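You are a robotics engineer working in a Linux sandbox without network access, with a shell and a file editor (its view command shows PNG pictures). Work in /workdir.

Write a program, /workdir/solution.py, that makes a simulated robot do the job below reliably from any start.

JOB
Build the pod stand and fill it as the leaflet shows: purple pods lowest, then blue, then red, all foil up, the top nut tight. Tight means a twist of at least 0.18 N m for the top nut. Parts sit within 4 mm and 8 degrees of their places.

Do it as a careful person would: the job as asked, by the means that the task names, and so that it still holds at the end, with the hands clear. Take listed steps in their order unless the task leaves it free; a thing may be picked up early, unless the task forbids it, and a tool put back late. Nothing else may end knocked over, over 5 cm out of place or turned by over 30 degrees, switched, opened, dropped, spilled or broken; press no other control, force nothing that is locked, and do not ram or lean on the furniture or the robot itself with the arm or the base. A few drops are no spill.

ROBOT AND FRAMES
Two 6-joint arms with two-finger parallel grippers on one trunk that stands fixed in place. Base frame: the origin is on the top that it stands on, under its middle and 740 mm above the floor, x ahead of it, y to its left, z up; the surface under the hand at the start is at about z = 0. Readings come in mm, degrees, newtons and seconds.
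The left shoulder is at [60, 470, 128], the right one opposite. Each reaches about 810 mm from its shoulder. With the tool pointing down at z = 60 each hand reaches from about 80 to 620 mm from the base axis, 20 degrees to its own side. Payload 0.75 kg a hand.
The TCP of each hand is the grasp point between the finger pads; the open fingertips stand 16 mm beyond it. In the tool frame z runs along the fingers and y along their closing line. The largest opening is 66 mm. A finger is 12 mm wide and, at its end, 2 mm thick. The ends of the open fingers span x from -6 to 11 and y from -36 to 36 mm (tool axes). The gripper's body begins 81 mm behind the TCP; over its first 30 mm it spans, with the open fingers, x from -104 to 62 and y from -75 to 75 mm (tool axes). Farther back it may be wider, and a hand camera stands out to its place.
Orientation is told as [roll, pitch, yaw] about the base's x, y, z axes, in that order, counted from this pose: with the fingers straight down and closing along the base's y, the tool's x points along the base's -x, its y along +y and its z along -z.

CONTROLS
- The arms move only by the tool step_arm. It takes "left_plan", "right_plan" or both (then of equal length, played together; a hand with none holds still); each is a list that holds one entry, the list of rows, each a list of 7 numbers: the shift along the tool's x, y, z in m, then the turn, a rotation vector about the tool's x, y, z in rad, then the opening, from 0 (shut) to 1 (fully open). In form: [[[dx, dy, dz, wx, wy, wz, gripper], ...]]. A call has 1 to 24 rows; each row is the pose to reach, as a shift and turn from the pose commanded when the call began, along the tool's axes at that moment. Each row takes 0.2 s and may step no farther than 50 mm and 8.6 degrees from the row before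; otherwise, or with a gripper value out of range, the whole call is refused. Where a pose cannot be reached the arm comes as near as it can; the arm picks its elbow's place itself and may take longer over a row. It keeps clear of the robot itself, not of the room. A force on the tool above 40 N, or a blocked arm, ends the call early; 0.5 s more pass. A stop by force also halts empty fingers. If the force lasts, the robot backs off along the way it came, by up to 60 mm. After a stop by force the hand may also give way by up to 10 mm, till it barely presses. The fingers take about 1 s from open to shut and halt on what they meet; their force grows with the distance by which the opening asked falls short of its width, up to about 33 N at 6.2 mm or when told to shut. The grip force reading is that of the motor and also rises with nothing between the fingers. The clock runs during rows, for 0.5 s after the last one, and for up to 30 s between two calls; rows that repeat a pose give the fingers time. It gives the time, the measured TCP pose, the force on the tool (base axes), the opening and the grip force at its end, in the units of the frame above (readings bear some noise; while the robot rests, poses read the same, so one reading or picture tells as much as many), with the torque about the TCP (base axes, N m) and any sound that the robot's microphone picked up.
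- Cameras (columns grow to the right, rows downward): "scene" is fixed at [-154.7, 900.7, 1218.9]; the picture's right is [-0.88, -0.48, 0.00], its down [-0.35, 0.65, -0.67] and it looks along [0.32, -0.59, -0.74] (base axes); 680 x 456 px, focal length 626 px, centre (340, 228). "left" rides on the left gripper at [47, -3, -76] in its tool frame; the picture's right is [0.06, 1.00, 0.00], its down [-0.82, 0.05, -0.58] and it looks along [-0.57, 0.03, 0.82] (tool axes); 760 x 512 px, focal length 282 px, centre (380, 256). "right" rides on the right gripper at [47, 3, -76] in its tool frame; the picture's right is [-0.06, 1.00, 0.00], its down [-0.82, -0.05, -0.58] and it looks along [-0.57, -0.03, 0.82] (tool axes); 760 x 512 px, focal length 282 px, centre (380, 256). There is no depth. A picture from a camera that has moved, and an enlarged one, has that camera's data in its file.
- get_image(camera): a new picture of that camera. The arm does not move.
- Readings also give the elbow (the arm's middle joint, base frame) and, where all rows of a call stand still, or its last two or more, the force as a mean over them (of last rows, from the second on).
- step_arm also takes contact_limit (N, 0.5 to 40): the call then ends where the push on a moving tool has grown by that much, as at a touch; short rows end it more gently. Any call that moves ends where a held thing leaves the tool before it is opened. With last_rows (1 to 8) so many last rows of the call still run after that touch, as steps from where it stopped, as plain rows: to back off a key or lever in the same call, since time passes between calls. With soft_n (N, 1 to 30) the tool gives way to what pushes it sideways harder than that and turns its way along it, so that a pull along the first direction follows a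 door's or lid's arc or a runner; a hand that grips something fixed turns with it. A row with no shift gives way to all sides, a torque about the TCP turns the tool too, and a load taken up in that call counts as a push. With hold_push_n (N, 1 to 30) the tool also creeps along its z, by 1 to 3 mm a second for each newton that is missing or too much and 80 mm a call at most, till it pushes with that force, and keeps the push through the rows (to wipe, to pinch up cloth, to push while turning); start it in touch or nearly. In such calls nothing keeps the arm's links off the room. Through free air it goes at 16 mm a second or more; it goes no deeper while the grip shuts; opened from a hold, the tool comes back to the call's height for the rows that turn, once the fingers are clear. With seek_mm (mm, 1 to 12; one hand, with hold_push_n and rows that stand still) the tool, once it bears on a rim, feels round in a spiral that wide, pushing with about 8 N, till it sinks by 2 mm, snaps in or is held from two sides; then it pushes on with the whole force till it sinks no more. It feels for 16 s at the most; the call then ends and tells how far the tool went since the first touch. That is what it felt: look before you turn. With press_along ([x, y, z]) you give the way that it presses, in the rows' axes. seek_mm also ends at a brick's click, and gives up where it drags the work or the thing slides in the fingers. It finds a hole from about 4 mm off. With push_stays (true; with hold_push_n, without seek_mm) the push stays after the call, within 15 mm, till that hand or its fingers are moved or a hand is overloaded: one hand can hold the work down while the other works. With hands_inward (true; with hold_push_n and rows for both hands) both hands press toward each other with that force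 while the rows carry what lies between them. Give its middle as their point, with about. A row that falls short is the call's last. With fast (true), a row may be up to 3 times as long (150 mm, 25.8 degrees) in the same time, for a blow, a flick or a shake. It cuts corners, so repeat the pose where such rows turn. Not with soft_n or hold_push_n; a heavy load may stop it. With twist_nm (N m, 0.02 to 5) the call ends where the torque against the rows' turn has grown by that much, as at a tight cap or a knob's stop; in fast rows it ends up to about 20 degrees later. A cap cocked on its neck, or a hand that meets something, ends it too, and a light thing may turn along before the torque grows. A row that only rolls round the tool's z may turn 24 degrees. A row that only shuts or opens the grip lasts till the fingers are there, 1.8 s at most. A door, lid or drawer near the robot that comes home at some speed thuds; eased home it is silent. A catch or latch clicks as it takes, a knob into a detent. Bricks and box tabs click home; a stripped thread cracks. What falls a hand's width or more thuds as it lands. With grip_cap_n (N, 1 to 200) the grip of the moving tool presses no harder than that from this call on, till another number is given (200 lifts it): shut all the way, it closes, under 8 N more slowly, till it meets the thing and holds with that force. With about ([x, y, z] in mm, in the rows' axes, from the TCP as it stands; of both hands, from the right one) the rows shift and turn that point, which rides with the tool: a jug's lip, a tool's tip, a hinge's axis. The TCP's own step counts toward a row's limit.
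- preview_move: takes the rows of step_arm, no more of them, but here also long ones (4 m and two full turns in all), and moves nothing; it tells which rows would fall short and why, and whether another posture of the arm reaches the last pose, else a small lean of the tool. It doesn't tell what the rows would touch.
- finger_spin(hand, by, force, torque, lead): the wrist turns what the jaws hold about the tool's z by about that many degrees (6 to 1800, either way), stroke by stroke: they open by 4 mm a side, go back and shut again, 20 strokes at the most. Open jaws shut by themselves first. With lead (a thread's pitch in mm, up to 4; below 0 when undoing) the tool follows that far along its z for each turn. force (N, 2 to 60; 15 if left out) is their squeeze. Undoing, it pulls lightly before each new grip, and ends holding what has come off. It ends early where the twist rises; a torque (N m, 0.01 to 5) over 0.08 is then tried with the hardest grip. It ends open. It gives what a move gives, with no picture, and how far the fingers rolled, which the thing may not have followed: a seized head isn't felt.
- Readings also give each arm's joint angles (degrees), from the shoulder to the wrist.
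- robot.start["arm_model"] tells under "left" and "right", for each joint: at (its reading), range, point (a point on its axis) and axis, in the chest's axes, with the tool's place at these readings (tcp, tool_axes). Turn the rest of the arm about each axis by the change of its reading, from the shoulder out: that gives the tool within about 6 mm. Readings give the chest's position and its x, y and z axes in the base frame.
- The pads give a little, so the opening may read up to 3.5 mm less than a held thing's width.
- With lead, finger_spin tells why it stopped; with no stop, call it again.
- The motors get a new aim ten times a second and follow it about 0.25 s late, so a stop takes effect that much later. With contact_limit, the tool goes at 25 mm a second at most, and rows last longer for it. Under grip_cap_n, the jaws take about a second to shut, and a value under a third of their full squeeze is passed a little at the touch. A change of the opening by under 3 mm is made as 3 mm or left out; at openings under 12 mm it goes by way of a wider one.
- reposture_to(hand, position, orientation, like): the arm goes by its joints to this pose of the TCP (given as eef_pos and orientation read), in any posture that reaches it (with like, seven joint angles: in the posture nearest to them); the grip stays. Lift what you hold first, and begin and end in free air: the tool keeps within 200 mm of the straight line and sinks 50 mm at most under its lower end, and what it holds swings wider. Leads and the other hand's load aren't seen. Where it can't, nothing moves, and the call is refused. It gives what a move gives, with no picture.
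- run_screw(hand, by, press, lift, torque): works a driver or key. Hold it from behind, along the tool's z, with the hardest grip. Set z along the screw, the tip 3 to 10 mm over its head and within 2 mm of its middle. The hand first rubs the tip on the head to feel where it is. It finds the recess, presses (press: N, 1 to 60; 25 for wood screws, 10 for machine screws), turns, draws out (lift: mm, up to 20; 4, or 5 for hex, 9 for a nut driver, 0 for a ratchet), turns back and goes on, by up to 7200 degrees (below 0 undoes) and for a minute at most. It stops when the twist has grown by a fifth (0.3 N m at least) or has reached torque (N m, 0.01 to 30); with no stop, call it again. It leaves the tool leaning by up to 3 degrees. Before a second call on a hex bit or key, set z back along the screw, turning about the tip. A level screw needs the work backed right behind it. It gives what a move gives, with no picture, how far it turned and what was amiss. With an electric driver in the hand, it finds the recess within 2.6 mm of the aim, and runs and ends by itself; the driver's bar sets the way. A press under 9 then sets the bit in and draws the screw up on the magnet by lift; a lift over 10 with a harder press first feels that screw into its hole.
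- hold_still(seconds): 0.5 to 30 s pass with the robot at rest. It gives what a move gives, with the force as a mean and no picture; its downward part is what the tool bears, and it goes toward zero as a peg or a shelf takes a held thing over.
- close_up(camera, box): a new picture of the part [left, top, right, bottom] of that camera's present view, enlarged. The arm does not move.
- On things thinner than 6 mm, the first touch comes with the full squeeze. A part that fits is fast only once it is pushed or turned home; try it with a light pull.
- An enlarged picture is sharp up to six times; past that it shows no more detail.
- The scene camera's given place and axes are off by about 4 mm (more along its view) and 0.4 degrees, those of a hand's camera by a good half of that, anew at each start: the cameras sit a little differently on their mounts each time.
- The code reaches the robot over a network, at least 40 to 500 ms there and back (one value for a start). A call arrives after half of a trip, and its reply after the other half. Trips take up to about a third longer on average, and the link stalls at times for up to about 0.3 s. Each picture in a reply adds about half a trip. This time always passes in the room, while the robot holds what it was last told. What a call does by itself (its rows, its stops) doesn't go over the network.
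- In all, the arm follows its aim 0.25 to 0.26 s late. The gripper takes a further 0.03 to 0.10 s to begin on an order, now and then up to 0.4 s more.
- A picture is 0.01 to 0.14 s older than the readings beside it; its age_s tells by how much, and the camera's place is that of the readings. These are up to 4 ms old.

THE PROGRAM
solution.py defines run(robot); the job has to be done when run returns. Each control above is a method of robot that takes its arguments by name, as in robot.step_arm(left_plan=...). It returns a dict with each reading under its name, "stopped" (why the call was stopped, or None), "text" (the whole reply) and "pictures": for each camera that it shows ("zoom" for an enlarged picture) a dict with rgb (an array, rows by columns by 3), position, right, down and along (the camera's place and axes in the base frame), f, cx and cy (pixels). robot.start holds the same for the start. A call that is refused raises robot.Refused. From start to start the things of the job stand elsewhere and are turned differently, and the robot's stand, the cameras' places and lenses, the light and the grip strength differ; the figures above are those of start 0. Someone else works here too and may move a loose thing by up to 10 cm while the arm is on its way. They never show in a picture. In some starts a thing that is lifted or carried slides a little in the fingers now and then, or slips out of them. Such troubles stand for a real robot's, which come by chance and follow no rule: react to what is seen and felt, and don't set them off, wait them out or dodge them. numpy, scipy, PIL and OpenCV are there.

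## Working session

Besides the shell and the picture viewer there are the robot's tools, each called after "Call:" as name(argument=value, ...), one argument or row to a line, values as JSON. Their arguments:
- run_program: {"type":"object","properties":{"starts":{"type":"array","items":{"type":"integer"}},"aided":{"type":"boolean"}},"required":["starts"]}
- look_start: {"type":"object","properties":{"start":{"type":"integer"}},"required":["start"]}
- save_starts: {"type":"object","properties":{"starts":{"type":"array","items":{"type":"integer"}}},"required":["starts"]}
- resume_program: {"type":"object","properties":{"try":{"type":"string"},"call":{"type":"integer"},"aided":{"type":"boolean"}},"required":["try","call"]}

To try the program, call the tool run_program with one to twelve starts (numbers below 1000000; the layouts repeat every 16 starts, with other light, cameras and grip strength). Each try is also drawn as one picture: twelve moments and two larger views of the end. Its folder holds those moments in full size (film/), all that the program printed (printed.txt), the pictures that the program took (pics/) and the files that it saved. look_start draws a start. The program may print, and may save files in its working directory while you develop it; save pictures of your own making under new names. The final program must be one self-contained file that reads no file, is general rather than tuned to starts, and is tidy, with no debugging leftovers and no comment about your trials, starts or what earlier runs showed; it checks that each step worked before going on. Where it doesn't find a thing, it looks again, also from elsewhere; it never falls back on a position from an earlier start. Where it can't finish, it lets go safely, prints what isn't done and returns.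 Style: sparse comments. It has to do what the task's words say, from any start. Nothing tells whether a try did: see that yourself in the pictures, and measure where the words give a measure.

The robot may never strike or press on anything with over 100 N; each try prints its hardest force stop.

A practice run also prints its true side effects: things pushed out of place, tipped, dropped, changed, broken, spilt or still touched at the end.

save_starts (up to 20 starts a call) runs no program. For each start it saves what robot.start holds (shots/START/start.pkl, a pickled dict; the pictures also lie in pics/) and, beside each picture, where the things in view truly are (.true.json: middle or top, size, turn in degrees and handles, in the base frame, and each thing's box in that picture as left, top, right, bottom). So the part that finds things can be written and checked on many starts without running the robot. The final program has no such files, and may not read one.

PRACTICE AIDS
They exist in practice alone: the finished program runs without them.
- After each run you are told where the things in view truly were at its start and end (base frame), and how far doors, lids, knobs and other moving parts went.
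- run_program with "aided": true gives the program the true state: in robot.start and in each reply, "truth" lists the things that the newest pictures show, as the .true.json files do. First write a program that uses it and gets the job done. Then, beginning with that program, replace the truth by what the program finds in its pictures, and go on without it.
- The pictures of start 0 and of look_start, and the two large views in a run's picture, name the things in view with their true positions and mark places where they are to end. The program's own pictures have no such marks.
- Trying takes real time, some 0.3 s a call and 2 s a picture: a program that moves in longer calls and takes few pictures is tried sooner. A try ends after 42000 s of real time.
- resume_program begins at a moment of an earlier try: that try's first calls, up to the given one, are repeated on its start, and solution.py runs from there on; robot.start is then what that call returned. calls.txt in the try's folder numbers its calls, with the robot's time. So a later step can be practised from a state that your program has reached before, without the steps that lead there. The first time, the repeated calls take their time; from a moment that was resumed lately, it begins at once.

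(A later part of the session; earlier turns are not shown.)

```bash
cd /workdir && cat src/20_vision.py
```

```text
# ---------------------------------------------------------------- vision

# hue, its tolerance, least saturation and least chroma, once the table has been made white
PAINTS = {PURPLE: (272, 24, 0.10, 0.07), BLUE: (216, 22, 0.12, 0.10), RED: (0, 14, 0.16, 0.13),
          GREEN: (148, 35, 0.11, 0.03), WOOD: (29, 11, 0.24, 0.07), BRASS: (44, 9, 0.40, 0.12)}
EDGE_MIX = np.array([[0.33, 0.34, 0.33], [1.0, -1.0, 0.0], [-0.45, -0.45, 0.9]], np.float32).T
TABLE = (30, 660, -570, 600)


def table_colour(rgb):
    pixels = rgb[::4, ::4].reshape(-1, 3).astype(np.float32)
    light = pixels.sum(1)
    pale = pixels.min(1) > 0.55 * pixels.max(1)
    chosen = pale & (light >= np.percentile(light, 60))
    return np.median(pixels[chosen] if chosen.any() else pixels, 0)


class Fit:
    """Where a thing was seen: good is the share of its visible outline that the picture bears out."""

    def __init__(self, kind, T, eye, cov=None, good=0.0, seen=0.0, size=0.0):
        self.kind, self.T, self.eye, self.cov = kind, T, eye, cov
        self.good, self.seen, self.size = good, seen, size


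class View:
    """One picture with the pose of its camera and the fingers that stand before it."""

    def __init__(self, picture, white):
        self.f, self.centre = picture["f"], np.array([picture["cx"], picture["cy"]])
        axes = np.array([picture[k] for k in ("right", "down", "along")]).T
        self.T = self.told = pose(picture["position"], Rotation.from_matrix(axes).as_matrix())
        self.rgb = picture["rgb"]
        self.white = white
        self.size = np.array(self.rgb.shape[1::-1])
        self.arm = self.q = None
        self.fingers, self.fits = [], []
        self.cache = {}

    def layer(self, key):
        if key not in self.cache:
            self.cache[key] = self._make(key)
        return self.cache[key]

    def _make(self, key):
        if key == "edges":
            return (self.rgb / self.white).astype(np.float32) @ EDGE_MIX
        if key == "hsv":
            smooth = cv2.GaussianBlur((self.rgb / self.white).astype(np.float32), (0, 0), 1.0)
            return cv2.cvtColor(smooth, cv2.COLOR_RGB2HSV)
        h, s, v = np.moveaxis(self.layer("hsv"), 2, 0)
        if key == DARK:
            return ((v < 0.56) & (s * v < 0.09)).astype(np.float32)
        hue, tolerance, saturation, chroma = PAINTS[key]
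        return ((np.abs(wrap(h - hue, 360)) < tolerance) & (s > saturation) & (s * v > chroma)).astype(np.float32)

    def project(self, points):
        q = carry(inverse(self.T), points)
        return self.f * q[..., :2] / np.maximum(q[..., 2:], 1.0) + self.centre, q[..., 2]

    def on_level(self, uv, z):
        ray = self.T[:3, :3] @ np.r_[(uv - self.centre) / self.f, 1]
        return self.T[:3, 3] + ray * (z - self.T[2, 3]) / min(ray[2], -1e-3)

    def shows(self, points, others=()):
        uv, depth = self.project(points)
        shown = (depth > 15) & (uv > 4).all(1) & (uv < self.size - 4).all(1)
        for shape, T in self.fingers + list(others):
            back = inverse(T)
            shown[shown] = ~shape.hides(carry(back, self.T[:3, 3]), carry(back, points[shown]))
        return shown

    def edges_near(self, uv, normal, colours, reach, coarse):
        """Along each normal: offset and strength of the best edge, and how well its colour agrees."""
        step, blur = max(0.5, reach / 16), max(1.0, reach / 7)
        n = int((reach + 3 * blur + 2) / step)
        offsets = np.arange(-n, n + 1) * step
        line = uv[:, None] + offsets[:, None] * normal[:, None]
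        beside = 1.2 * blur * normal[:, None, ::-1] * (1, -1)
        profile = sum(sample(self.layer("edges"), line + k * beside) for k in (-1, 0, 1)) / 3
        slope = np.linalg.norm(gaussian_filter1d(profile, blur / step, axis=1, order=1), axis=2) * blur / step
        light = gaussian_filter1d(profile[..., 0], 2 * blur / step, axis=1)
        strength = slope / (0.25 + light)
        agreement = np.full(slope.shape, 0.5, np.float32)
        gap = int(round(2.2 * blur / step))
        for colour in set(colours) - {PLAIN}:
            rows = colours == colour
            paint = gaussian_filter1d(sample(self.layer(colour), line[rows]), blur / step, axis=1)
            inside, outside = np.roll(paint, gap, 1), np.roll(paint, -gap, 1)
            agreement[rows] = inside * (1 - 0.6 * outside)
            if coarse and colour != DARK:
                strength[rows] += 0.5 * np.maximum(-np.gradient(paint, axis=1), 0) * blur / step
        slope = strength if coarse else slope
        peak = (slope >= np.roll(slope, 1, 1)) & (slope > np.roll(slope, -1, 1)) & (np.abs(offsets) <= reach)
        score = peak * np.sqrt(strength) * (0.12 + agreement) ** (1 + coarse) * np.exp(-0.8 * (offsets / reach) ** 2)
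        k, i = np.arange(len(uv)), score.argmax(1).clip(1, 2 * n - 1)
        a, b, c = slope[k, i - 1], slope[k, i], slope[k, i + 1]
        offset = offsets[i] + step * np.clip(0.5 * (a - c) / np.minimum(a - 2 * b + c, -1e-9), -1, 1)
        return offset, np.where(peak[k, i], strength[k, i], 0), agreement[k, i]

    def in_front(self, kind, T, others):
        eye = self.T[:3, 3]
        ray = carry(T, kind.shape.middle) - eye
        width = np.arcsin(min(1, 1.3 * kind.shape.radius / np.linalg.norm(ray)))
        for shape, S in others:
            other = carry(S, shape.middle) - eye
            if np.arccos(np.clip(unit(ray) @ unit(other), -1, 1)) < width + np.arcsin(
                    min(1, shape.radius / np.linalg.norm(other))):
                yield shape, S

    def fit(self, kind, guess, prior, within, others=(), start=None):
        """Lays the outline of a thing onto the picture's edges, searching within so many mm of the guess."""
        others = list(self.in_front(kind, guess, others))
        eye, stiffness, T = self.T[:3, 3], np.linalg.inv(prior), guess if start is None else start
        scale = self.f / np.linalg.norm(carry(T, kind.shape.middle) - eye)
        finest = max(1.6, 0.6 * scale)
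        reach = max(within * scale, finest)
        for _ in range(20):
            coarse = reach > 1.6 * finest
            rows = kind.shape.outline(carry(inverse(T), eye))
            points = carry(T, rows[:, :3])
            shown = self.shows(points, others)
            if shown.sum() < 10:
                return Fit(kind, T, self.T)
            seen = rows[shown, 9].sum() / rows[:, 9].sum()
            rows, points = rows[shown], points[shown]
            uv, depth = self.project(points)
            tangent, outward = (self.project(points + 0.01 * rows[:, k:k + 3] @ T[:3, :3].T)[0] - uv for k in (3, 6))
            normal = unit(tangent)[:, ::-1] * (1, -1)
            normal[(normal * outward).sum(1) < 0] *= -1
            pixels = np.linalg.norm(tangent, axis=1) * 100 * rows[:, 9]
            offset, strength, agreement = self.edges_near(uv, normal, rows[:, 10].astype(int), reach, coarse)
            weight = np.minimum(pixels / 3, 1.5) * np.minimum(strength / 0.08, 1) ** 2
            weight *= (0.05 + agreement ** 2 if coarse else np.minimum(0.2 + 2 * agreement, 1)) / max(0.5, reach / 3) ** 2
            weight *= np.where(points[:, 2] < 2.5, 0.4, 1)
            push = np.c_[normal, -(normal * (uv - self.centre)).sum(1) / self.f] @ self.T[:3, :3].T
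            push *= (self.f / depth)[:, None]
            J = np.c_[push, np.cross(points - T[:3, 3], push)]
            pull, change = stiffness @ difference(T, guess), np.zeros(6)
            for width in (1.0, 0.8, 0.6) if coarse else (1.0, 0.6, 0.4):
                w = weight / (1 + ((offset - J @ change) / (width * reach)) ** 2) ** 2
                H = J.T @ (J * w[:, None]) + stiffness
                change = np.linalg.solve(H, J.T @ (w * offset) - pull)
            T = nudged(T, change[:3], change[3:])
            if np.percentile(np.abs(J @ change), 90) < (0.2 if reach > finest else 0.1) * reach:
                if reach == finest:
                    break
                reach = max(0.62 * reach, finest)
        borne_out = (np.abs(offset - J @ change) < 0.6 * finest) & (strength > 0.015) & (agreement > 0.2)
        return Fit(kind, T, self.T, np.linalg.inv(H), pixels[borne_out].sum() / pixels.sum(), seen, pixels.sum())

    def fit_well(self, kind, guess, prior, within, others=(), tries=7):
        """The best of several fits that begin at different likely poses."""
        changes = np.random.default_rng(0).normal(size=(tries, 6)) @ np.linalg.cholesky(prior).T
        fits = [self.fit(kind, guess, prior, within, others, nudged(guess, d[:3], d[3:]))
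                for d in changes * np.r_[0, [0.7] * (tries - 1)][:, None]]
        return max(fits, key=lambda fit: fit.good - 0.004 * squared(difference(fit.T, guess), prior))

    def fit_any_yaw(self, kind, guess, prior, within, others=()):
        fits = [self.fit(kind, nudged(guess, spin=UP * yaw), prior, within, others)
                for yaw in np.arange(0, 90, 18) * DEG]
        return max(fits, key=lambda fit: fit.good)

    def shows_bare(self, kind, T, others):
        """Whether the picture shows nothing of a thing where it ought to."""
        middles = kind.drums * (1, 1, 0, 0.3)
        points = carry(T, np.vstack([ring(0.7 * r, z, 8) + (x, y, 0) for (x, y, _, z), r in zip(middles, kind.drums[:, 2])]))
        shown = self.shows(points, others)
        uv, depth = self.project(points[shown])
        if shown.mean() < 0.7 or depth.max() > 480:
            return False
        return sample(self.layer(kind.colour), uv[None]).mean() < 0.12 and np.median(sample(self.layer("hsv"), uv[None])[..., 2]) > 0.4

    def uncovered(self, others):
        """Mask of the pixels that neither the fingers nor the given things cover."""
        mask = np.ones(self.rgb.shape[:2], np.float32)
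        for shape, T in self.fingers + list(others):
            for corners in shape.corners:
                uv, depth = self.project(carry(T, corners))
                if (depth > 3).sum() > 2:
                    cv2.fillConvexPoly(mask, cv2.convexHull(uv[depth > 3].clip(-2e4, 2e4).astype(np.int32)), 0)
        return mask

    def footprints(self, kind, mask):
        """Poses on the table at which the cross-sections of a standing thing show its colour."""
        step = 3
        x, y = np.meshgrid(np.arange(TABLE[0] - 60, TABLE[1] + 60, step), np.arange(TABLE[2] - 30, TABLE[3] + 60, step),
                           indexing="ij")
        u, v = np.mgrid[-84:85:step, -84:85:step] if kind.radius > 30 else np.mgrid[-33:34:step, -33:34:step]
        yaws = np.arange(0, 90, 7.5) * DEG if kind is TIER else [0.0]
        scores = np.zeros((len(yaws),) + x.shape)
        for z, discs in kind.sections:
            uv, depth = self.project(np.dstack([x, y, np.full(x.shape, z)]))
            shown = sample(mask, uv, cv2.BORDER_CONSTANT) * (depth > 30) * (depth < 480)
            paint = sample(self.layer(kind.colour), uv) * shown
            for score, yaw in zip(scores, yaws):
                distance = np.min([np.hypot(u - c[0], v - c[1]) - r
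                                   for *at, r in discs for c in [rz(yaw)[:2, :2] @ at]], 0)
                for weight, zone in ((1, distance < 0), (-1 if kind.radius > 30 else -0.3, np.abs(distance - 9) < 5)):
                    kernel = (zone / zone.sum()).astype(np.float32)
                    painted, visible = (cv2.filter2D(a.astype(np.float32), -1, kernel) for a in (paint, shown))
                    score += weight * painted / np.maximum(visible, 0.6) / len(kind.sections)
        best, which = scores.max(0) * on_table(x, y), scores.argmax(0)
        for _ in range(kind.count + 3):
            i = np.unravel_index(best.argmax(), best.shape)
            if best[i] < 0.42:
                break
            yield standing(x[i], y[i], 0, yaws[which[i]])
            best[np.hypot(x - x[i], y - y[i]) < max(1.2 * kind.radius, 26)] = 0

    def find(self, slack, others=()):
        """All the things that stand on the table; slack is the doubt about its height in mm."""
        prior = spread((15, 15, slack), (0.3 * DEG * slack, 0.3 * DEG * slack, 10 * DEG))
        mask, fits = self.uncovered(others), []
        for kind in KINDS:
            for guess in self.footprints(kind, mask):
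                fit = self.fit(kind, guess, prior, 7, others)
                if kind in (BASE, POST) and fit.good > 0.4:
                    fit = self.fit_any_yaw(kind, fit.T, prior, 2.5, others)
                if fit.good > 0.68 and fit.seen > 0.55 and fit.size > 45:
                    fits.append(fit)
        kept = []
        for fit in sorted(fits, key=lambda fit: -fit.good):
            if all(apart(fit.T, other.T) > 24 for other in kept):
                kept.append(fit)
        return kept


def squared(d, cov):
    return d @ np.linalg.solve(cov, d)


def sample(image, uv, border=cv2.BORDER_REPLICATE):
    x, y = (np.ascontiguousarray(uv[..., k] - 0.5, np.float32) for k in (0, 1))
    return cv2.remap(image, x, y, cv2.INTER_LINEAR, borderMode=border)


def on_table(x, y):
    x0, x1, y0, y1 = TABLE
    return (x0 < x) & (x < x1) & (y0 < y) & (y < y1) & ((x < 580) | (y > -90)) & (np.hypot(x - 60, abs(y) - 470) > 100)
```

```bash
cd /workdir && cat src/30_arm.py src/40_world.py
```

```text
# ---------------------------------------------------------------- arms

UPPER, FORE, HAND, BEND = 305.94, 300.0, 199.7, 11.31 * DEG
JOINT_RANGE = np.array([(-168, 168), (-100, 66), (10, 168), (-168, 168), (20, 120), (-168, 168)]) * DEG
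OPEN = 66.0
# how far the joint zeros, the foot's place and lean and the camera's mount may be from what is read
ERROR_SPREAD = np.r_[np.array([0.5, 0.5, 0.5, 3, 3, 3]) * DEG, 7, 7, 3, 0.3 * DEG, 0.3 * DEG, 3, 3, 3, [0.3 * DEG] * 3]


def tool_of(q):
    fore = rz(q[0]) @ ry(q[1] + q[2])
    R = fore @ rz(q[3]) @ ry(q[4]) @ rz(q[5])
    return pose(UPPER * (rz(q[0]) @ ry(q[1] + BEND))[:, 2] + FORE * fore[:, 2] + HAND * R[:, 2], R)


def joints_of(T):
    wrist = T[:3, 3] - HAND * T[:3, 2]
    d = np.linalg.norm(wrist)
    lean = np.arctan2(np.hypot(wrist[0], wrist[1]), wrist[2])
    a, b = (np.arccos(np.clip((u * u + d * d - v * v) / (2 * u * d), -1, 1)) for u, v in ((UPPER, FORE), (FORE, UPPER)))
    swing = np.arctan2(wrist[1], wrist[0])
    M = (rz(swing) @ ry(lean + b)).T @ T[:3, :3]
    return np.array([swing, lean - a - BEND, a + b + BEND, np.arctan2(M[1, 2], M[0, 2]),
                     np.arccos(np.clip(M[2, 2], -1, 1)), np.arctan2(M[2, 1], -M[2, 0])]) if a > 0 else None


class Friction:
    """Learns by how much each motor's aim has to lead its joint."""

    def __init__(self):
        self.extra = np.zeros((6, 2))  # added to the sag and to the drag
        self.cov = np.tile(np.eye(2) * (0.15 * DEG) ** 2, (6, 1, 1))

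    def band(self, q):
        T = tool_of(q)
        out = rz(q[0])[:, 0]
        load = (UPPER * np.sin(q[1] + BEND) + out @ (2 * T[:3, 3] - HAND * T[:3, 2])) / 1070
        sag = np.array([0, -1.05 * load, -0.57, 0, -0.45 * out @ T[:3, 2], 0]) * DEG
        drag = np.array([0.25, 0.7 * max(load, 0.3), 0.42, 0.12, 0.13, 0.25]) * DEG
        return sag + self.extra[:, 0], np.maximum(drag + self.extra[:, 1], 0.03 * DEG)

    def learn(self, before, q, aim, side):
        sag, drag = self.band(q)
        surprise = aim - q - sag - side * drag
        travel = min(np.abs(q - before).max() / (20 * DEG), 1)
        for j in np.flatnonzero((np.abs(side) > 0.99) & (((q - before) * side > 0.3 * DEG) | (surprise * side > 0))):
            P = self.cov[j] + np.diag([0.02 + 0.06 * travel, 0.015]) ** 2 * DEG ** 2
            h = np.array([1, side[j]])
            gain = P @ h / (h @ P @ h + ((0.09 if j < 3 else 0.18) * DEG) ** 2)
            self.extra[j] = np.clip(self.extra[j] + gain * surprise[j], -0.7 * DEG, 0.7 * DEG)
            self.cov[j] = P - np.outer(gain, h @ P)


class Interrupted(Trouble):
    """The robot ended a move early."""


class Arm:
    def __init__(self, robot, side):
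        self.robot, self.side = robot, side
        self.sign = 1 if side == "left" else -1
        self.shoulder = pose((60, 470 * self.sign, 128))
        self.errors = np.zeros(len(ERROR_SPREAD))
        self.friction = Friction()
        self.opening = OPEN
        self.held = self.grasp = self.aim = None
        self.note(robot.start)
        picture = robot.start["pictures"][side]
        self.white = table_colour(picture["rgb"])
        self.mount = inverse(self.shoulder @ tool_of(self.q)) @ View(picture, self.white).told

    def note(self, reply):
        self.reply = reply
        R = Rotation.from_euler("xyz", self.reading("orientation"), degrees=True).as_matrix() @ TOOL_DOWN
        self.q = joints_of(inverse(self.shoulder) @ pose(self.reading("eef_pos"), R))
        self.width = float(self.reading("grip_width"))

    def reading(self, name):
        return np.array(self.reply[f"{self.side}_{name}"], float)

    def foot(self, errors):
        return nudged(self.shoulder, errors[6:9], (errors[9], errors[10], 0))

    def tool(self, q=None, errors=None):
        """Where the tool truly is at these joint readings."""
        q, errors = self.q if q is None else q, self.errors if errors is None else errors
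        return self.foot(errors) @ tool_of(q + errors[:6])

    def camera(self, q, errors):
        return self.tool(q, errors) @ self.mount @ pose(errors[11:14], turn(errors[14:17]))

    def joints(self, T):
        q = joints_of(inverse(self.foot(self.errors)) @ T)
        if q is not None:
            q = q - self.errors[:6]
            if (JOINT_RANGE[:, 0] < q).all() and (q < JOINT_RANGE[:, 1]).all():
                return q

    def look(self, towards=None, zoom=1.0):
        """A picture, enlarged around a point if one is given."""
        if towards is None:
            picture = self.robot.get_image(camera=self.side)["pictures"][self.side]
        else:
            whole = View(self.robot.start["pictures"][self.side], self.white)
            whole.T = self.camera(self.q, self.errors)
            half = whole.size / zoom / 2
            middle = np.clip(whole.project(towards)[0], half, whole.size - half)
            box = [int(round(v)) for v in np.r_[middle - half, middle + half]]
            picture = self.robot.close_up(camera=self.side, box=box)["pictures"]["zoom"]
        view = View(picture, self.white)
        view.arm = self
        view.q = self.q = joints_of(inverse(self.shoulder) @ view.told @ inverse(self.mount))
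        view.T = self.camera(self.q, self.errors)
        view.fingers = [(finger_shape(self.width), self.tool())]
        return view

    def anchor(self):
        """Gives the motors a known aim at the place where the arm is."""
        aim = self.q + self.friction.band(self.q)[0]
        T = self.shoulder @ tool_of(aim)
        angles = Rotation.from_matrix(T[:3, :3] @ TOOL_DOWN).as_euler("xyz", degrees=True)
        self.note(self.robot.reposture_to(hand=self.side, position=T[:3, 3].tolist(), orientation=angles.tolist(),
                                          like=self.reading("joint angles").tolist()))
        self.aim = aim

    def play(self, aims, **options):
        back = inverse(tool_of(self.aim))
        steps = [back @ tool_of(aim) for aim in aims]
        rows = [np.r_[T[:3, 3] / 1000, turn_of(T[:3, :3]), self.opening / OPEN].tolist() for T in steps]
        self.note(self.robot.step_arm(**{self.side + "_plan": [rows]}, **options))
        self.aim = aims[-1]
        if self.reply["stopped"]:
            self.aim = None
            raise Interrupted(self.reply["stopped"])

    def follow(self, path, stride=34.0, touching=False, **options):
        """Eases through a list of joint positions, at most stride mm a row."""
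        fine = [self.q]
        for q in path:
            fine += list(np.linspace(fine[-1], q, 2 + int(np.abs(q - fine[-1]).max() / (3 * DEG)))[1:])
        tools = [tool_of(q) for q in fine]
        steps = np.array([difference(B, A) for A, B in zip(tools, tools[1:])])
        rows = np.maximum(np.linalg.norm(steps[:, :3], axis=1) / stride,
                          np.linalg.norm(steps[:, 3:], axis=1) / min(stride * 0.5 * DEG, 6.3 * DEG))
        along = np.r_[0, np.cumsum(rows + 1e-9)]
        bounds = np.linspace(0, along[-1], 2 + int(along[-1] / 20))
        for begin, end in zip(bounds, bounds[1:]):
            n = int(np.ceil(end - begin))
            shares = np.r_[0.5, np.ones(n - 1), 0.5] if n > 1 else np.ones(1)
            marks = begin + (end - begin) * np.cumsum(shares) / shares.sum()
            stations = [np.array([np.interp(m, along, c) for c in np.transpose(fine)]) for m in marks]
            self.lead(stations, touching, **options)

    def lead(self, stations, touching=False, **options):
        """One row for each station, with the motors aimed ahead by what weight and friction take."""
        if self.aim is None:
            self.anchor()
        before = last = self.q
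        sag, drag = self.friction.band(last)
        side = np.clip((self.aim - last - sag) / drag, -1, 1)
        aims = []
        for q in stations:
            side = np.clip(side + (q - last) / (np.array([3, 3, 4, 15, 15, 25]) * 0.01 * DEG), -1, 1)
            sag, drag = self.friction.band(q)
            aims.append(q + sag + 0.95 * side * drag)
            last = q
        self.play(aims + aims[-1:], **options)
        if not touching:
            self.friction.learn(before, self.q, self.aim, side)

    def line(self, T, start=None):
        """Joint positions along the straight way to a tool pose, or None where it is out of reach."""
        start = self.tool() if start is None else start
        d = difference(T, start)
        n = 1 + int(max(np.linalg.norm(d[:3]) / 8, np.linalg.norm(d[3:]) / (4 * DEG)))
        path = [self.joints(nudged(start, d[:3] * k / n, d[3:] * k / n)) for k in range(1, n + 1)]
        return None if any(q is None for q in path) else path

    def glide(self, T, stride=16.0, start=None, **options):
        path = self.line(T, start)
        if path is None:
            raise Trouble("a pose is out of reach")
        self.follow(path, stride, **options)

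    def settle(self, T, within=0.6, tries=5):
        for _ in range(tries):
            d = difference(T, self.tool()) / (1, 1, 1.5, 1.2 * DEG, 1.2 * DEG, 1.2 * DEG)
            if max(np.linalg.norm(d[:3]), np.linalg.norm(d[3:])) < within:
                break
            self.glide(T, 8.0)

    def set_fingers(self, opening, force=200):
        if self.aim is None:
            self.anchor()
        self.opening = min(opening, OPEN)
        self.play([self.aim] * 2, grip_cap_n=force)


# ---------------------------------------------------------------- calibration

def group_sightings(views, within):
    """Sorts the fits of all views into things; returns the things and rows of (view, thing, fit)."""
    things, rows = [], []
    for k, fit in sorted(((k, fit) for k, view in enumerate(views) for fit in view.fits), key=lambda row: -row[1].size):
        seen = views[k].T @ inverse(fit.eye) @ fit.T
        alike = [(apart(seen, thing.T), i) for i, thing in enumerate(things)
                 if thing.kind.colour == fit.kind.colour and abs(thing.kind.height - fit.kind.height) < 5]
        distance, i = min(alike, default=(np.inf, 0))
        if distance > within:
            i = len(things)
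            things.append(Thing(fit.kind, level(seen), fit.size))
        if things[i].kind is fit.kind:
            rows.append((k, i, fit))
    return things, rows


def adjust(arms, views, within):
    """Finds the arms' errors and the things' places that best explain all the views together."""
    things, rows = group_sightings(views, within)
    n = len(ERROR_SPREAD)
    jitter = np.r_[[0.4] * 3, [0.08 * DEG] * 3]
    prior = np.r_[np.tile(ERROR_SPREAD, 2), np.tile(jitter, len(views)), np.tile((300, 300, 3), len(things))]
    x = np.zeros(len(prior))
    x[:2 * n] = np.concatenate([arm.errors for arm in arms])
    first_thing = 2 * n + 6 * len(views)
    for looseness in (8, 8, 4, 2, 1, 0.5, 0.3, 0.3):
        H, g, cameras = np.diag(prior ** -2), -x / prior ** 2, []
        for k, view in enumerate(views):
            own = arms.index(view.arm) * n + np.arange(n)
            shake = 2 * n + 6 * k + np.arange(6)
            C = view.arm.camera(view.q, x[own])
            rates = np.array([difference(view.arm.camera(view.q, x[own] + d), C) for d in np.eye(n) * 1e-5]).T * 1e5
            cameras.append((nudged(C, x[shake[:3]], x[shake[3:]]), np.c_[rates, np.eye(6)], np.r_[own, shake]))
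        for k, i, fit in rows:
            C, rates, columns = cameras[k]
            place = first_thing + 3 * i + np.arange(3)
            seen = C @ inverse(fit.eye) @ fit.T
            T = nudged(things[i].T, (*x[place[:2]], 0), UP * x[place[2]])
            r = difference(seen, matched(fit.kind, T, seen))
            lever = np.eye(6)
            lever[:3, 3:] = np.cross(np.eye(3), seen[:3, 3] - C[:3, 3]).T
            J = np.c_[lever @ rates, -np.eye(6)[:, [0, 1, 5]]]
            yaw_doubt = {TIER: 0.4, POST: 3, BASE: 3}.get(fit.kind, 300) * DEG
            W = np.linalg.inv(2 * fit.cov + spread(looseness, (1.5 * DEG, 1.5 * DEG, yaw_doubt + looseness * 0.3 * DEG)))
            W /= 1 + (r @ W @ r / 12) ** 2 if looseness < 8 else 1 + r @ W @ r / 60
            columns = np.r_[columns, place]
            H[np.ix_(columns, columns)] += J.T @ W @ J
            g[columns] -= J.T @ W @ r
        x += np.linalg.solve(H, g)
    for a, arm in enumerate(arms):
        arm.errors = x[a * n:(a + 1) * n]
    for view in views:
        view.T = view.arm.camera(view.q, view.arm.errors)
        view.fingers = [(finger_shape(OPEN), view.arm.tool(view.q))]
    cov = np.linalg.inv(H)
    return [cov[a * n:(a + 1) * n, a * n:(a + 1) * n] for a in range(2)]


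# ---------------------------------------------------------------- the room

# tool poses (x, y, z, heading, tilt) of the right arm that show its half of the table; mirrored for the left
LOOKOUTS = [(330, -100, 200, 60, 28), (440, -110, 200, 15, 25), (390, -230, 200, -30, 8), (420, -390, 210, 5, 12),
            (300, -250, 200, 100, 10), (250, -120, 190, 115, 22), (350, -150, 170, 50, -2), (270, -290, 215, 30, -22),
            (290, -420, 220, -20, -24)]
PARKED = (300, -400, 230, 15, -10)
FIXED = np.array([(0, 0, 55, 900)] + [(705, y, 42, 110) for y in range(110, 540, 35)], float)


def lookout(arm, x, y, z, heading, tilt):
    return arm.joints(hand_pose((x, -arm.sign * y, z), -arm.sign * heading * DEG, tilt * DEG))


def hand_balls(width):
    """Balls (x, y, z, radius) that cover the hand, in the tool frame."""
    z = np.linspace(16, -58, 9)
    across, thick = (np.interp(-z, (-16, 25, 58), v) for v in ((6, 14, 17), (2, 22, 34)))
    fingers = [np.c_[a * across + 2, side * (width / 2 + b * thick), z, 0 * z]
               for a in (-1, 0, 1) for b in (0, 1) for side in (-1, 1)]
    rail = [(x, y, -89, 17) for x in (-11, 11) for y in np.linspace(-64, 64, 8)]
    sliders = [(x, side * (width / 2 + y), -69, 15) for x in (-10, 10) for y in (8, 24) for side in (-1, 1)]
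    cameras = [(48, 0, -84, 20), (28, 0, -88, 18), (-45, 0, -128, 24), (-80, -13, -121, 32), (-80, 13, -121, 32)]
    return np.vstack(fingers + [rail, sliders, cameras, [(0, 0, z, 43) for z in (-118, -145, -172, -HAND)]])


def thing_balls(kind):
    rims = [ring(r - 3, z, int(6 + r / 2)) + (x, y, 0) for x, y, r, top in kind.drums for z in (3, top - 3)]
    points = np.vstack(rims + [[(x, y, 3) for x, y in kind.drums[:, :2]], ring(kind.radius / 2, 3, 12)])
    return np.c_[points, np.full(len(points), 3.0)]


def moved_balls(T, balls):
    return np.c_[carry(T, balls[:, :3]), balls[:, 3]]


def link_balls(arm, q):
    """Balls along the forearm and the upper arm."""
    foot, (swing, shoulder, elbow) = arm.foot(arm.errors), (q + arm.errors[:6])[:3]
    knee, bend, fore = ((rz(swing) @ ry(a))[:, 2] for a in (shoulder, shoulder + BEND, shoulder + elbow))
    points = [UPPER * bend + s * fore for s in np.linspace(FORE - 50, 0, 5)] + [s * knee for s in np.linspace(300, 0, 6)]
    return np.c_[carry(foot, points), np.full(len(points), 38.0)]


def gap_to_drums(balls, drums):
    side = np.hypot(balls[:, :1] - drums[:, 0], balls[:, 1:2] - drums[:, 1]) - drums[:, 2]
    above = balls[:, 2:3] - drums[:, 3]
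    outside = np.hypot(np.maximum(side, 0), np.maximum(above, 0))
    return (outside + np.minimum(np.maximum(side, above), 0) - balls[:, 3:]).min(initial=np.inf)


def gap_to_balls(balls, others):
    return (cdist(balls[:, :3], others[:, :3]) - balls[:, 3:] - others[:, 3]).min()


def gap_to_room(balls):
    x, y, z, r = balls.T
    leaflet = np.maximum.reduce([0.9 * (568 - x) + 0.42 * z, y + 45, z - 290])
    return min((np.minimum(leaflet, y + 606) - r).min(), gap_to_drums(balls, FIXED))


class Thing:
    def __init__(self, kind, T, size=0.0):
        self.kind, self.T, self.size = kind, T, size

    def drums(self):
        if lean_of(self.T) < 20 * DEG:
            drums = self.kind.drums
            return np.c_[carry(self.T, drums[:, :3] * (1, 1, 0))[:, :2], drums[:, 2], drums[:, 3] + self.T[2, 3]]
        balls = moved_balls(self.T, thing_balls(self.kind))
        return np.c_[balls[:, :2], np.full(len(balls), 6), balls[:, 2] + 3]


def level(T, z=0.0):
    return standing(T[0, 3], T[1, 3], z, yaw_of(T))


def grounded(T, cov):
    """The likeliest pose near T that stands flat on the table."""
    known = [2, 3, 4]
    change = cov[:, known] @ np.linalg.solve(cov[np.ix_(known, known)] + np.diag([0.3, 1e-5, 1e-5]),
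                                             difference(level(T), T)[known])
    return level(nudged(T, change[:3], change[3:]))


def matched(kind, T, like):
    """Of the poses that look the same as T, the one nearest to like."""
    yaw = yaw_of(inverse(T) @ like)
    return T @ standing(0, 0, 0, yaw - wrap(yaw, QUARTER) if kind.square else yaw)


def outlines(things):
    return [(thing.kind.shape, thing.T) for thing in things]


class Bench:
    """The two arms and what is known of the things on the table."""

    def __init__(self, robot):
        self.robot = robot
        self.arms = [Arm(robot, "left"), Arm(robot, "right")]
        self.loose, self.built = [], []

    def other(self, arm):
        return self.arms[arm is self.arms[0]]

    def room(self, arm, width=None, without=(), load=None, floor=0.0, other_at=None):
        """A function that tells how far the arm keeps from everything at given joint positions."""
        own = hand_balls(max(arm.width, arm.opening) if width is None else width)
        if load:
            own = np.vstack([own, moved_balls(load[1], thing_balls(load[0]))])
        drums = np.vstack([np.zeros((0, 4))] + [t.drums() for t in self.loose + self.built if t not in without])
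        other = self.other(arm)
        other_at = other.q if other_at is None else other_at
        partner = np.vstack([link_balls(other, other_at), moved_balls(other.tool(other_at), hand_balls(OPEN))[::3]])
        feet = np.array([(*a.shoulder[:2, 3], r, top) for a in self.arms for r, top in ((105, 25), (70, 165))])

        def clearance(q):
            hand, links = moved_balls(arm.tool(q), own), link_balls(arm, q)
            both = np.vstack([hand, links[:5]])
            solid = hand if floor else hand[hand[:, 3] > 5]
            return min(gap_to_drums(both, drums), gap_to_room(both), gap_to_drums(hand, feet),
                       gap_to_balls(both, partner) - 20, gap_to_balls(hand, links[6:]),
                       (solid[:, 2] - solid[:, 3]).min() - floor, 3 * (links[5, 1] + 566) if arm.sign < 0 else np.inf)
        return clearance

    def route(self, arm, goal):
        """Joint positions that lead to the goal well clear of everything."""
        clearance = self.room(arm, load=arm.held and (arm.held.kind, arm.grasp), floor=28)
        ends = [(arm.tool(q)[:3, 3], clearance(q) - 2) for q in (arm.q, goal)]

        def spare(a, b):
            n = 3 + int((np.abs(b - a) / (1.5, 1.5, 1.5, 5, 4, 6)).max() / DEG)
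            for q in np.linspace(a, b, n)[1:-1]:
                p = arm.tool(q)[:3, 3]
                yield clearance(q) - min(25, *(gap + 0.25 * np.linalg.norm(p - end) for end, gap in ends))

        def above(q, dz):
            T = raised(arm.tool(q), dz)
            inward = unit((arm.shoulder - T)[:3, 3] * (1, 1, 0))
            options = (arm.joints(nudged(T, inward * d)) for d in (0, 30, 60, 100))
            return next((option for option in options if option is not None), q)

        def ways():
            yield [goal]
            for dz in (40, 80, 130, 180):
                start, middle, end = (above(q, dz) for q in (arm.q, (arm.q + goal) / 2, goal))
                yield from ([middle, goal], [start, goal], [end, goal], [start, end, goal])
            for spot in [PARKED] + LOOKOUTS:
                via = above(lookout(arm, *spot), 30)
                yield from ([via, goal], [above(arm.q, 70), via, above(goal, 70), goal])

        for way in ways():
            if all(gap >= 0 for a, b in zip([arm.q] + way, way) for gap in spare(a, b)):
                return way
        raise Trouble("there is no clear way for the arm")

    def go(self, arm, goal, stride=34.0):
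        for _ in range(3):
            for q in self.route(arm, goal):
                arm.follow([q], stride)
            if np.abs(arm.q - goal).max() < 2.5 * DEG:
                return
            arm.aim = None
        raise Trouble("the arm did not get where it was sent")

    def park(self, arm):
        goal = lookout(arm, *PARKED)
        if np.abs(arm.q - goal).max() > 8 * DEG:
            self.go(arm, goal)

    def survey(self):
        """Looks over the table with both hands, learning the arms' errors and where the things are."""
        views = []
        for arm in self.arms:
            self.park(self.other(arm))
            for spot in LOOKOUTS:
                self.go(arm, lookout(arm, *spot))
                views.append(arm.look())
        for slack, rounds in ((15, (50, 20)), (6, (12,))):
            for view in views:
                view.fits = view.find(slack)
            for within in rounds:
                adjust(self.arms, views, within)
        for view in views:
            self.take_in(view, view.fits)
        return views

    def take_in(self, view, fits):
        """Brings the list of loose things up to date with what a view shows."""
        found = []
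        for fit in fits:
            T = grounded(view.T @ inverse(fit.eye) @ fit.T, fit.cov)
            if any(apart(T, thing.T) < 60 for thing in self.built[:1]):
                continue
            same = min(self.loose, key=lambda thing: apart(T, thing.T), default=None)
            if same is None or apart(T, same.T) > 22:
                same = Thing(fit.kind, T)
                self.loose.append(same)
            if fit.size > 0.7 * same.size or apart(T, same.T) > 8:
                same.kind, same.T, same.size = fit.kind, T, fit.size
            found.append(same)
        everything = self.loose + self.built
        for thing in [t for t in self.loose if t not in found]:
            if view.shows_bare(thing.kind, thing.T, outlines(t for t in everything if t is not thing)):
                self.loose.remove(thing)
```

```bash
cd /workdir && cat src/50_plan.py src/60_task.py; cat dev/hook.py dev/l.sh dev/build.sh dev/sub.py
```

```text
# ---------------------------------------------------------------- choosing grips

class Grip:
    """The point at this height on a thing's axis is held this far beyond the TCP."""

    def __init__(self, height, beyond, width, spare, force):
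        self.height, self.beyond, self.width, self.force = height, beyond, width, force
        self.taking, self.leaving = width + spare, width + 9

    def hand(self, T, heading, tilt):
        return hand_pose(carry(T, self.height * UP), heading, tilt) @ pose((-2, 0, -self.beyond))


GRIPS = {TIER: Grip(8, 13, 32, 11, 200), POST: Grip(33, 4, 28, 16, 200), TOP_POST: Grip(33, 4, 28, 16, 200),
         LID: Grip(10.5, 13, 32, 16, 200), NUT: Grip(18, 9, 24.8, 16, 200),
         **{pod: Grip(26.4, 9, 38, 15, 8) for pod in PODS}}
HEADINGS = np.arange(24) * 15 * DEG
TILTS = np.array([26, 19, 33, 11, 40, 2, 47, -10]) * DEG
LIFT = 55


class Seat:
    """Where a thing is to go, and how far it sinks from the first touch until it is there."""

    def __init__(self, T, depth=0.0):
        self.T, self.depth = T, depth
        self.hover = max(depth + 17, 38)


def drawn_back(H):
    return raised(H, 28) @ pose((0, 0, -42))


def strain(q):
    """Grows as the arm nears full stretch, a straight wrist or a joint's end."""
    q = q / DEG
    excess = [38 - q[2], 40 - q[4], (q[4] - 105) / 2, (abs(q[3]) - 40) / 3, (abs(q[5]) - 60) / 6, (q[2] - 140) / 2]
    return (np.maximum(excess, 0) ** 2).sum() / 100 + abs(q[5]) / 150


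class Planner(Bench):
    def rater(self, arm, thing, width, lift):
        """A function that rates a tool pose for taking or leaving the thing; inf where it cannot be done."""
        clearance = self.room(arm, width, without=[thing], other_at=lookout(self.other(arm), *PARKED))

        def rate(H):
            joints = []
            for T in (raised(H, lift), H, drawn_back(H), raised(H, 15)):
                joints.append(arm.joints(T))
                if joints[-1] is None:
                    return np.inf
            gap = min(clearance(q) for q in joints)
            return max(map(strain, joints)) + max(0, 10 - gap) ** 2 / 16 if gap > 1.5 else np.inf
        return rate

    def grip_options(self, thing, seats):
        """Rows of (cost, arm, tilt, heading from the thing's own) that serve both to take and to seat it."""
        kind, grip, rows = thing.kind, GRIPS[thing.kind], []
        usable = [k for k in range(24) if kind is not TIER or k % 6 == 3]

        def costs(rate, T, tilt):
            table = np.full(24, np.inf)
            table[usable] = [rate(grip.hand(T, yaw_of(T) + HEADINGS[k], tilt)) for k in usable]
            return table

        for arm in self.arms:
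            take, leave = self.rater(arm, thing, grip.taking, LIFT), self.rater(arm, thing, grip.leaving, seats[0].hover)
            for tilt in TILTS:
                taking = costs(take, thing.T, tilt)
                if np.isinf(taking).all():
                    continue
                leaving = np.min([costs(leave, seat.T, tilt) for seat in seats], 0)
                keyed = np.tile(leaving.reshape(4, 6).min(0), 4)
                if not seats[0].depth:
                    leaving = keyed if kind is TIER else leaving.min()
                elif kind is NUT:
                    leaving = 12 - np.minimum(leaving < 6, 1).sum() + leaving.min() if (leaving < 6).sum() > 3 else np.inf
                else:
                    leaving = keyed if kind.square else keyed.max() if kind is TOP_POST else leaving.min()
                total = taking + leaving + ((tilt - 24 * DEG) / (12 * DEG)) ** 2
                rows += [(total[k], arm, tilt, HEADINGS[k]) for k in np.flatnonzero(np.isfinite(total))]
        return sorted(rows, key=lambda row: row[0])

    def seating(self, arm, seats):
        """The seat and its turn that suit the thing as it is held."""
        thing = arm.held
        rate = self.rater(arm, thing, GRIPS[thing.kind].leaving, seats[0].hover)
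        keyed = seats[0].depth and (thing.kind.square or thing.kind is TOP_POST)
        options = [(rate(seat.T @ standing(0, 0, 0, yaw) @ inverse(arm.grasp)), i, yaw)
                   for i, seat in enumerate(seats) for yaw in (HEADINGS[::6] if keyed else HEADINGS)]
        cost, i, yaw = min(options)
        if np.isinf(cost):
            raise Trouble(f"the {thing.kind.name} cannot be seated as it is held")
        return Seat(seats[i].T @ standing(0, 0, 0, yaw), seats[i].depth)


# ---------------------------------------------------------------- handling

STEPS = [TIER] + [PODS[0]] * 4 + [POST, TIER] + [PODS[1]] * 4 + [POST, TIER] + [PODS[2]] * 4 + [TOP_POST, LID, NUT]
CUP_FLOOR = 3.5


class Builder(Planner):
    def newest(self, *kinds):
        return next(thing for thing in reversed(self.built) if thing.kind in kinds)

    def seats_for(self, kind):
        if kind in PODS:
            tier = self.newest(TIER)
            cups = [tier.T @ pose(cup + CUP_FLOOR * UP) for cup in CUPS]
            return [Seat(T, 13.5 - CUP_FLOOR) for T in cups if all(apart(T, t.T) > 15 for t in self.built if t.kind is kind)]
        if kind in (LID, NUT):
            return [Seat(raised(self.newest(TOP_POST).T, 44), 29) if kind is LID else Seat(raised(self.newest(TOP_POST).T, 59), 14)]
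        peg = self.newest(BASE, POST)
        foot = peg.kind.height - 30
        return [Seat(raised(peg.T, foot), 30) if kind is TIER else Seat(raised(peg.T, foot + 14), 16)]

    def in_the_way(self, arm, without=None):
        things = outlines(thing for thing in self.built if thing is not without)
        return things + [(arm.held.kind.shape, arm.tool() @ arm.grasp)] if arm.held and arm.held is not without else things

    def scan(self, arm):
        view = arm.look()
        self.take_in(view, view.find(3, self.in_the_way(arm)))
        return view

    def sight(self, view, thing):
        """Measures a loose thing closely; False if it is not where it was."""
        others = outlines(t for t in self.loose + self.built if t is not thing)
        prior = spread((6, 6, 1.0), (0.4 * DEG, 0.4 * DEG, 6 * DEG))
        fit = view.fit_well(thing.kind, thing.T, prior, 4, others, 3)
        if fit.good > 0.4 and fit.seen > 0.3:
            thing.T, thing.size = level(fit.T), fit.size
            return True
        return False

    def sight_stand(self, view):
        """Follows the stand by its upper parts; returns the change from where it was thought to be."""
        top = max(thing.T[2, 3] for thing in self.built)
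        members = [thing for thing in self.built if thing.T[2, 3] > top - 80]
        frame = level(self.built[0].T, top)
        stand = Assembly([(shape, inverse(frame) @ T) for shape, T in outlines(members)])
        held = [(view.arm.held.kind.shape, view.arm.tool() @ view.arm.grasp)] if view.arm.held else []
        fit = view.fit_well(stand, frame, spread((2, 2, 0.7), (0.25 * DEG, 0.25 * DEG, 1.5 * DEG)), 3, held, 3)
        if fit.good < 0.3:
            return None
        for thing in self.built:
            thing.T = level(fit.T, top) @ inverse(frame) @ thing.T
        return fit.T @ inverse(frame)

    def sight_held(self, view):
        arm, kind = view.arm, view.arm.held.kind
        H = arm.tool()
        guess = H @ arm.grasp
        axes = np.c_[np.cross(H[:3, 1], guess[:3, 2]), H[:3, 1], guess[:3, 2]]
        prior = spread((3, 1.5, 3), np.array([1.5, 4, 4 if kind.square else 0.01]) * DEG, axes)
        fit = view.fit_well(kind, guess, prior, 5)
        if fit.good > 0.4:
            arm.grasp = inverse(H) @ fit.T
        return fit.good > 0.4

    def take(self, thing, arm, tilt, heading):
        grip = GRIPS[thing.kind]
        self.park(self.other(arm))
        heading += yaw_of(thing.T)
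        arm.opening = OPEN
        self.go(arm, arm.joints(drawn_back(grip.hand(thing.T, heading, tilt))))
        before = thing.T
        view = self.scan(arm)
        if thing not in self.loose or not self.sight(view, thing) or apart(before, thing.T) > 12:
            raise Trouble(f"the {thing.kind.name} is not where it was")
        if thing.kind.square:
            heading += wrap(yaw_of(thing.T) - yaw_of(before), QUARTER)
        H = grip.hand(thing.T, heading, tilt)
        arm.opening = grip.taking
        arm.glide(raised(H, 15))
        arm.settle(raised(H, 15), 1.5, 2)
        arm.glide(H, 6.0)
        arm.settle(H, 0.9, 4)
        arm.set_fingers(0, grip.force)
        grasp = inverse(arm.tool()) @ thing.T
        grasp[1, 3] -= carry(grasp, grip.height * UP)[1]
        if abs(arm.width - grip.width + 1) > 3.5:
            raise Trouble(f"the fingers missed the {thing.kind.name}")
        self.loose.remove(thing)
        arm.held, arm.grasp = thing, grasp
        arm.glide(raised(H, LIFT), 14.0)

    def show_socket(self, arm):
        """Lets the other hand see how the square socket under the top post is turned."""
        viewer, s = self.other(arm), arm.sign
        tilt = np.arccos(-arm.grasp[2, 2])
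        self.go(arm, arm.joints(hand_pose((205, 90 * s, 300), -72 * s * DEG, min(tilt + 15 * DEG, 52 * DEG))))
        viewer.opening = OPEN
        self.go(viewer, viewer.joints(hand_pose((205, -75 * s, 160), 88 * s * DEG, 45 * DEG)))
        T = arm.tool() @ arm.grasp
        view = viewer.look(T[:3, 3], 5)
        fingers = [(finger_shape(arm.width), arm.tool())]
        body = view.fit_well(TOP_POST, T, spread(3, 1.5 * DEG), 5, fingers)
        fit = view.fit_any_yaw(SOCKET, body.T, spread(1, np.array([1, 1, 12]) * DEG, T[:3, :3]), 1.5, fingers)
        self.park(viewer)
        if fit.good < 0.75:
            raise Trouble("the top post's socket was not seen")
        arm.grasp = arm.grasp @ standing(0, 0, 0, yaw_of(inverse(T) @ fit.T))

    def line_up(self, arm, seat):
        """Brings the held thing over its seat, and measures both."""
        self.go(arm, arm.joints(raised(seat.T, seat.hover) @ inverse(arm.grasp)), 28.0)
        view = arm.look()
        if not self.sight_held(view):
            raise Trouble(f"the {arm.held.kind.name} is not in the hand as it should be")
        change = self.sight_stand(view)
        if change is not None:
            seat.T = change @ seat.T

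    def rub(self, arm, T, radius, twist, sink):
        """Circles and twists the held thing a little about the pose T while it is pressed down by sink mm."""
        stations = []
        for k in range(1, 19):
            a, size = k * 36 * DEG, min(k, 18 - k, 3) / 3
            shift = np.r_[size * radius * np.cos(a), size * radius * np.sin(a), -sink * min(0.3 + k / 16, 1)]
            stations.append(arm.joints(nudged(T, shift, UP * size * twist * np.sin(1.5 * a)) @ inverse(arm.grasp)))
        if any(q is None for q in stations):
            raise Trouble("a pose is out of reach")
        arm.lead(stations, touching=True)

    def lower(self, arm, seat):
        back = inverse(arm.grasp)

        def height():
            return (arm.tool() @ arm.grasp)[2, 3] - seat.T[2, 3]

        entry = raised(seat.T, seat.depth)
        arm.glide(raised(entry, 5) @ back, 8.0)
        arm.settle(raised(entry, 3.5) @ back, 0.8, 4)
        if arm.held.kind in PODS:
            arm.glide(raised(entry, -8) @ back, 3.0, touching=True)
        for radius, twist in ((1.5, 2), (2.5, 3), (4, 5)):
            if height() > seat.depth - 4.5:
                self.rub(arm, entry, radius, twist * DEG, 7)
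        if height() > seat.depth - 4:
            raise Trouble("it does not enter")
        arm.glide(raised(seat.T, -1 if arm.held.kind in PODS else -3) @ back, 5.0, touching=True)
        for radius, sink in ((1, 5), (1.5, 9)):
            if height() > 1.8:
                self.rub(arm, seat.T, radius, 1.5 * DEG, sink)
        if height() > 2.5:
            raise Trouble("it does not go home")

    def release(self, arm):
        thing, H = arm.held, arm.tool()
        thing.T = H @ arm.grasp
        arm.set_fingers(GRIPS[thing.kind].leaving)
        arm.held = None
        arm.follow(arm.line(raised(H, 18)) + arm.line(drawn_back(H), raised(H, 18)), 12.0)
        return thing

    def confirm(self, arm, thing, seat):
        """Looks whether the thing sits in its seat, and adds it to the stand."""
        arm.set_fingers(OPEN)
        view = arm.look()
        prior = spread((1.2, 1.2, 4), np.array([2, 2, 3 if thing.kind.square else 0.01]) * DEG)
        fit = view.fit_well(thing.kind, seat.T, prior, 4, outlines(self.built))
        thing.T = level(fit.T, seat.T[2, 3])
        self.built.append(thing)
        return fit

    def add(self, kind):
        seats = self.seats_for(kind)
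        options = [(row, thing) for thing in self.loose if thing.kind is kind for row in self.grip_options(thing, seats)[:1]]
        (_, arm, tilt, heading), thing = min(options, key=lambda option: option[0][0])
        self.take(thing, arm, tilt, heading)
        if kind is TOP_POST:
            self.show_socket(arm)
        seat = self.seating(arm, seats)
        self.line_up(arm, seat)
        self.lower(arm, seat)
        self.release(arm)
        self.confirm(arm, thing, seat)

    def build(self):
        self.survey()
        base = next(thing for thing in self.loose if thing.kind is BASE)
        self.loose.remove(base)
        self.built.append(base)
        for kind in STEPS:
            self.add(kind)


def run(robot):
    Builder(robot).build()


# ======== dev hooks
import os, pickle, time, traceback, inspect
np.set_printoptions(suppress=True, precision=1, linewidth=220)
LOGF = open('log.txt', 'w'); PICS = []; BENCH = []; TRUTH = {}
def log(*a): print(*a, file=LOGF, flush=True)
def mmdeg(d): return np.r_[d[:3], np.degrees(d[3:])]
def draw_fit(v, f, others, col):
    if 'im' not in v.cache: v.cache['im'] = np.ascontiguousarray(v.rgb[..., ::-1])
    r = f.kind.shape.outline(carry(inverse(f.T), v.T[:3, 3])); P = carry(f.T, r[:, :3]); P = P[v.shows(P, others)]
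    for p in v.project(P)[0] - .5: cv2.circle(v.cache['im'], (int(p[0] * 16), int(p[1] * 16)), 10, col, -1, cv2.LINE_AA, 4)
    cv2.imwrite(f'ov_{v.n:03d}.jpg', v.cache['im'])
def wrapfit(_fit): return lambda self, kind, guess, prior, within, others=(), *a, **kw: fit(_fit, self, kind, guess, prior, within, others, *a, **kw)
def fit(_fit, self, kind, guess, prior, within, others=(), *a, **kw):
    f = _fit(self, kind, guess, prior, within, others, *a, **kw); st = [s.function for s in inspect.stack(0)[2:4]]
    if 'find' not in st:
        log(f'    fit#{self.n} {st[0]} {getattr(kind, "name", "stand")} good {f.good:.2f} seen {f.seen:.2f} size {f.size:.0f} d', mmdeg(difference(f.T, guess)))
        draw_fit(self, f, others, (0, 255, 255) if hasattr(kind, 'name') else (255, 255, 0))
    return f
View.fit_well = wrapfit(View.fit_well); View.fit_any_yaw = wrapfit(View.fit_any_yaw)
_look = Arm.look
def look(self, *a, **k):
    v = _look(self, *a, **k); v.n = self.robot.n; b = BENCH[0]
    pickle.dump(dict(png=cv2.imencode('.png', v.rgb)[1], n=v.n, side=self.side, q=v.q, f=v.f, centre=v.centre, T=v.T, white=v.white, width=self.width, tool=self.tool(), errors=self.errors, truth=self.robot.truth,
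        held=self.held and self.held.kind.name, grasp=self.grasp, caller=inspect.stack(0)[1].function, loose=[(t.kind.name, t.T, t.size) for t in b.loose], built=[(t.kind.name, t.T, t.size) for t in b.built]), open('views.pkl', 'ab'))
    return v
Arm.look = look
class Spy:
    def __init__(s, r): s.r = r; s.n = 0; s.start = r.start; s.Refused = r.Refused; s.truth = None
    def __getattr__(s, name):
        def call(**k):
            s.n += 1; r = getattr(s.r, name)(**k); s.truth = r.get('truth')
            extra = [l for l in r['text'].split('\n') if l and not l.startswith(('time_s', 'left_', 'right_', 'chest', 'left joints', 'right joints', 'truth'))]
            if name not in ('get_image', 'close_up') and (extra or r['stopped']): log(f'    !#{s.n} {name}', r['stopped'], extra)
            return r
        return call
def traced(cls, name, show=None):
    f = getattr(cls, name)
    def g(self, *a, **k):
        try: r = f(self, *a, **k)
        except Exception as e: log(f'  #{self.robot.n} {name} raised {type(e).__name__}: {e}'); raise
        log(f'  #{self.robot.n} {name}', show(self, r, *a, **k) if show else ''); return r
    setattr(cls, name, g)
def armstate(a): return f'w {a.width} gf {a.reading("grasp_force")} F {a.reading("force")} M {np.round(a.reading("moment") * 100)}'
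traced(Arm, 'settle', lambda s, r, T, *a, **k: mmdeg(difference(s.tool(), T)))
traced(Arm, 'set_fingers', lambda s, r, *a, **k: armstate(s))
_glide = Arm.glide
def glide(self, T, *a, **k):
    try: _glide(self, T, *a, **k)
    finally:
        if k.get('touching'): log(f'  #{self.robot.n} touch', mmdeg(difference(self.tool(), T)), armstate(self))
Arm.glide = glide
traced(Builder, 'rub', lambda s, r, arm, T, rad, *a: f'r {rad} {mmdeg(difference(arm.tool() @ arm.grasp, T))} ' + armstate(arm))
traced(Builder, 'take', lambda s, r, t, arm, tilt, h: f'{t.kind.name} {t.T[:2, 3]} {arm.side} tilt {tilt / DEG:.0f} w {arm.width} q {arm.q / DEG}')
def snapshot(b):
    th = lambda t: t and (t.kind.name, t.T, t.size)
    return dict(arms=[dict(errors=a.errors, extra=a.friction.extra, mount=a.mount, white=a.white, aim=a.aim, opening=a.opening, held=th(a.held), grasp=a.grasp, q=a.q, reply={k: v for k, v in a.reply.items() if k != 'pictures'}) for a in b.arms],
                loose=[th(t) for t in b.loose], built=[th(t) for t in b.built])
def restore(b, s):
    K = {k.name: k for k in KINDS}; th = lambda t: t and Thing(K[t[0]], t[1], t[2])
    for a, d in zip(b.arms, s['arms']):
        a.note(d['reply']); a.errors, a.friction.extra, a.mount, a.white, a.aim, a.opening, a.held, a.grasp, a.q = d['errors'], d['extra'], d['mount'], d['white'], d['aim'], d['opening'], th(d['held']), d['grasp'], d['q']
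    b.loose, b.built = [th(t) for t in s['loose']], [th(t) for t in s['built']]
def snapped(name):
    f = getattr(Builder, name)
    def g(self, *a, **k):
        if name == 'add': log(f'== {a[0].name} #{self.robot.n} t {max(x.reply["time_s"] for x in self.arms)}')
        pickle.dump((self.robot.n, name, snapshot(self)), open('states.pkl', 'ab')); return f(self, *a, **k)
    setattr(Builder, name, g)
for _n in ('add', 'line_up'): snapped(_n)
RESUME = None
def main(b): b.build()
def run(robot):
    spy = Spy(robot)
    if RESUME: spy.start = pickle.load(open(f'/workdir/runs/{RESUME[0]}/start.pkl', 'rb'))
    pickle.dump(dict(spy.start), open('start.pkl', 'wb'))
    b = Builder(spy); BENCH.append(b)
    if RESUME:
        with open(f'/workdir/runs/{RESUME[0]}/states.pkl', 'rb') as f:
            while True:
                n, name, s = pickle.load(f)
                if n == RESUME[1]: break
        restore(b, s); spy.n = n
    try: main(b)
    except Exception as e: log(traceback.format_exc()); print('FAILED', len(b.built), type(e).__name__, e)
#!/bin/bash
# l.sh [run dir or n-th from last] : compact log
d=$1; [ -z "$d" ] && d=$(ls -d /workdir/runs/*/ | tail -1) || d=/workdir/runs/$1/
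grep -v '^  File\|^    [a-z~]*[ .(~^]\|settle' $d/log.txt | sed 's/  */ /g; s/\[ /[/g' | cut -c1-${W:-150}
#!/bin/bash
# build.sh [dev files...] -> solution.py
cd /workdir; cat src/*.py "$@" > solution.py; python -m py_compile solution.py && wc -l solution.py
def sub(f,*pairs):
    s=open(f).read()
    for a,b in pairs:
        assert s.count(a)>=1,(f,a); s=s.replace(a,b)
    open(f,'w').write(s)
def between(f,a,b,new):
    s=open(f).read(); i=s.index(a); j=s.index(b,i) if b else len(s); open(f,'w').write(s[:i]+new+s[j:])
```

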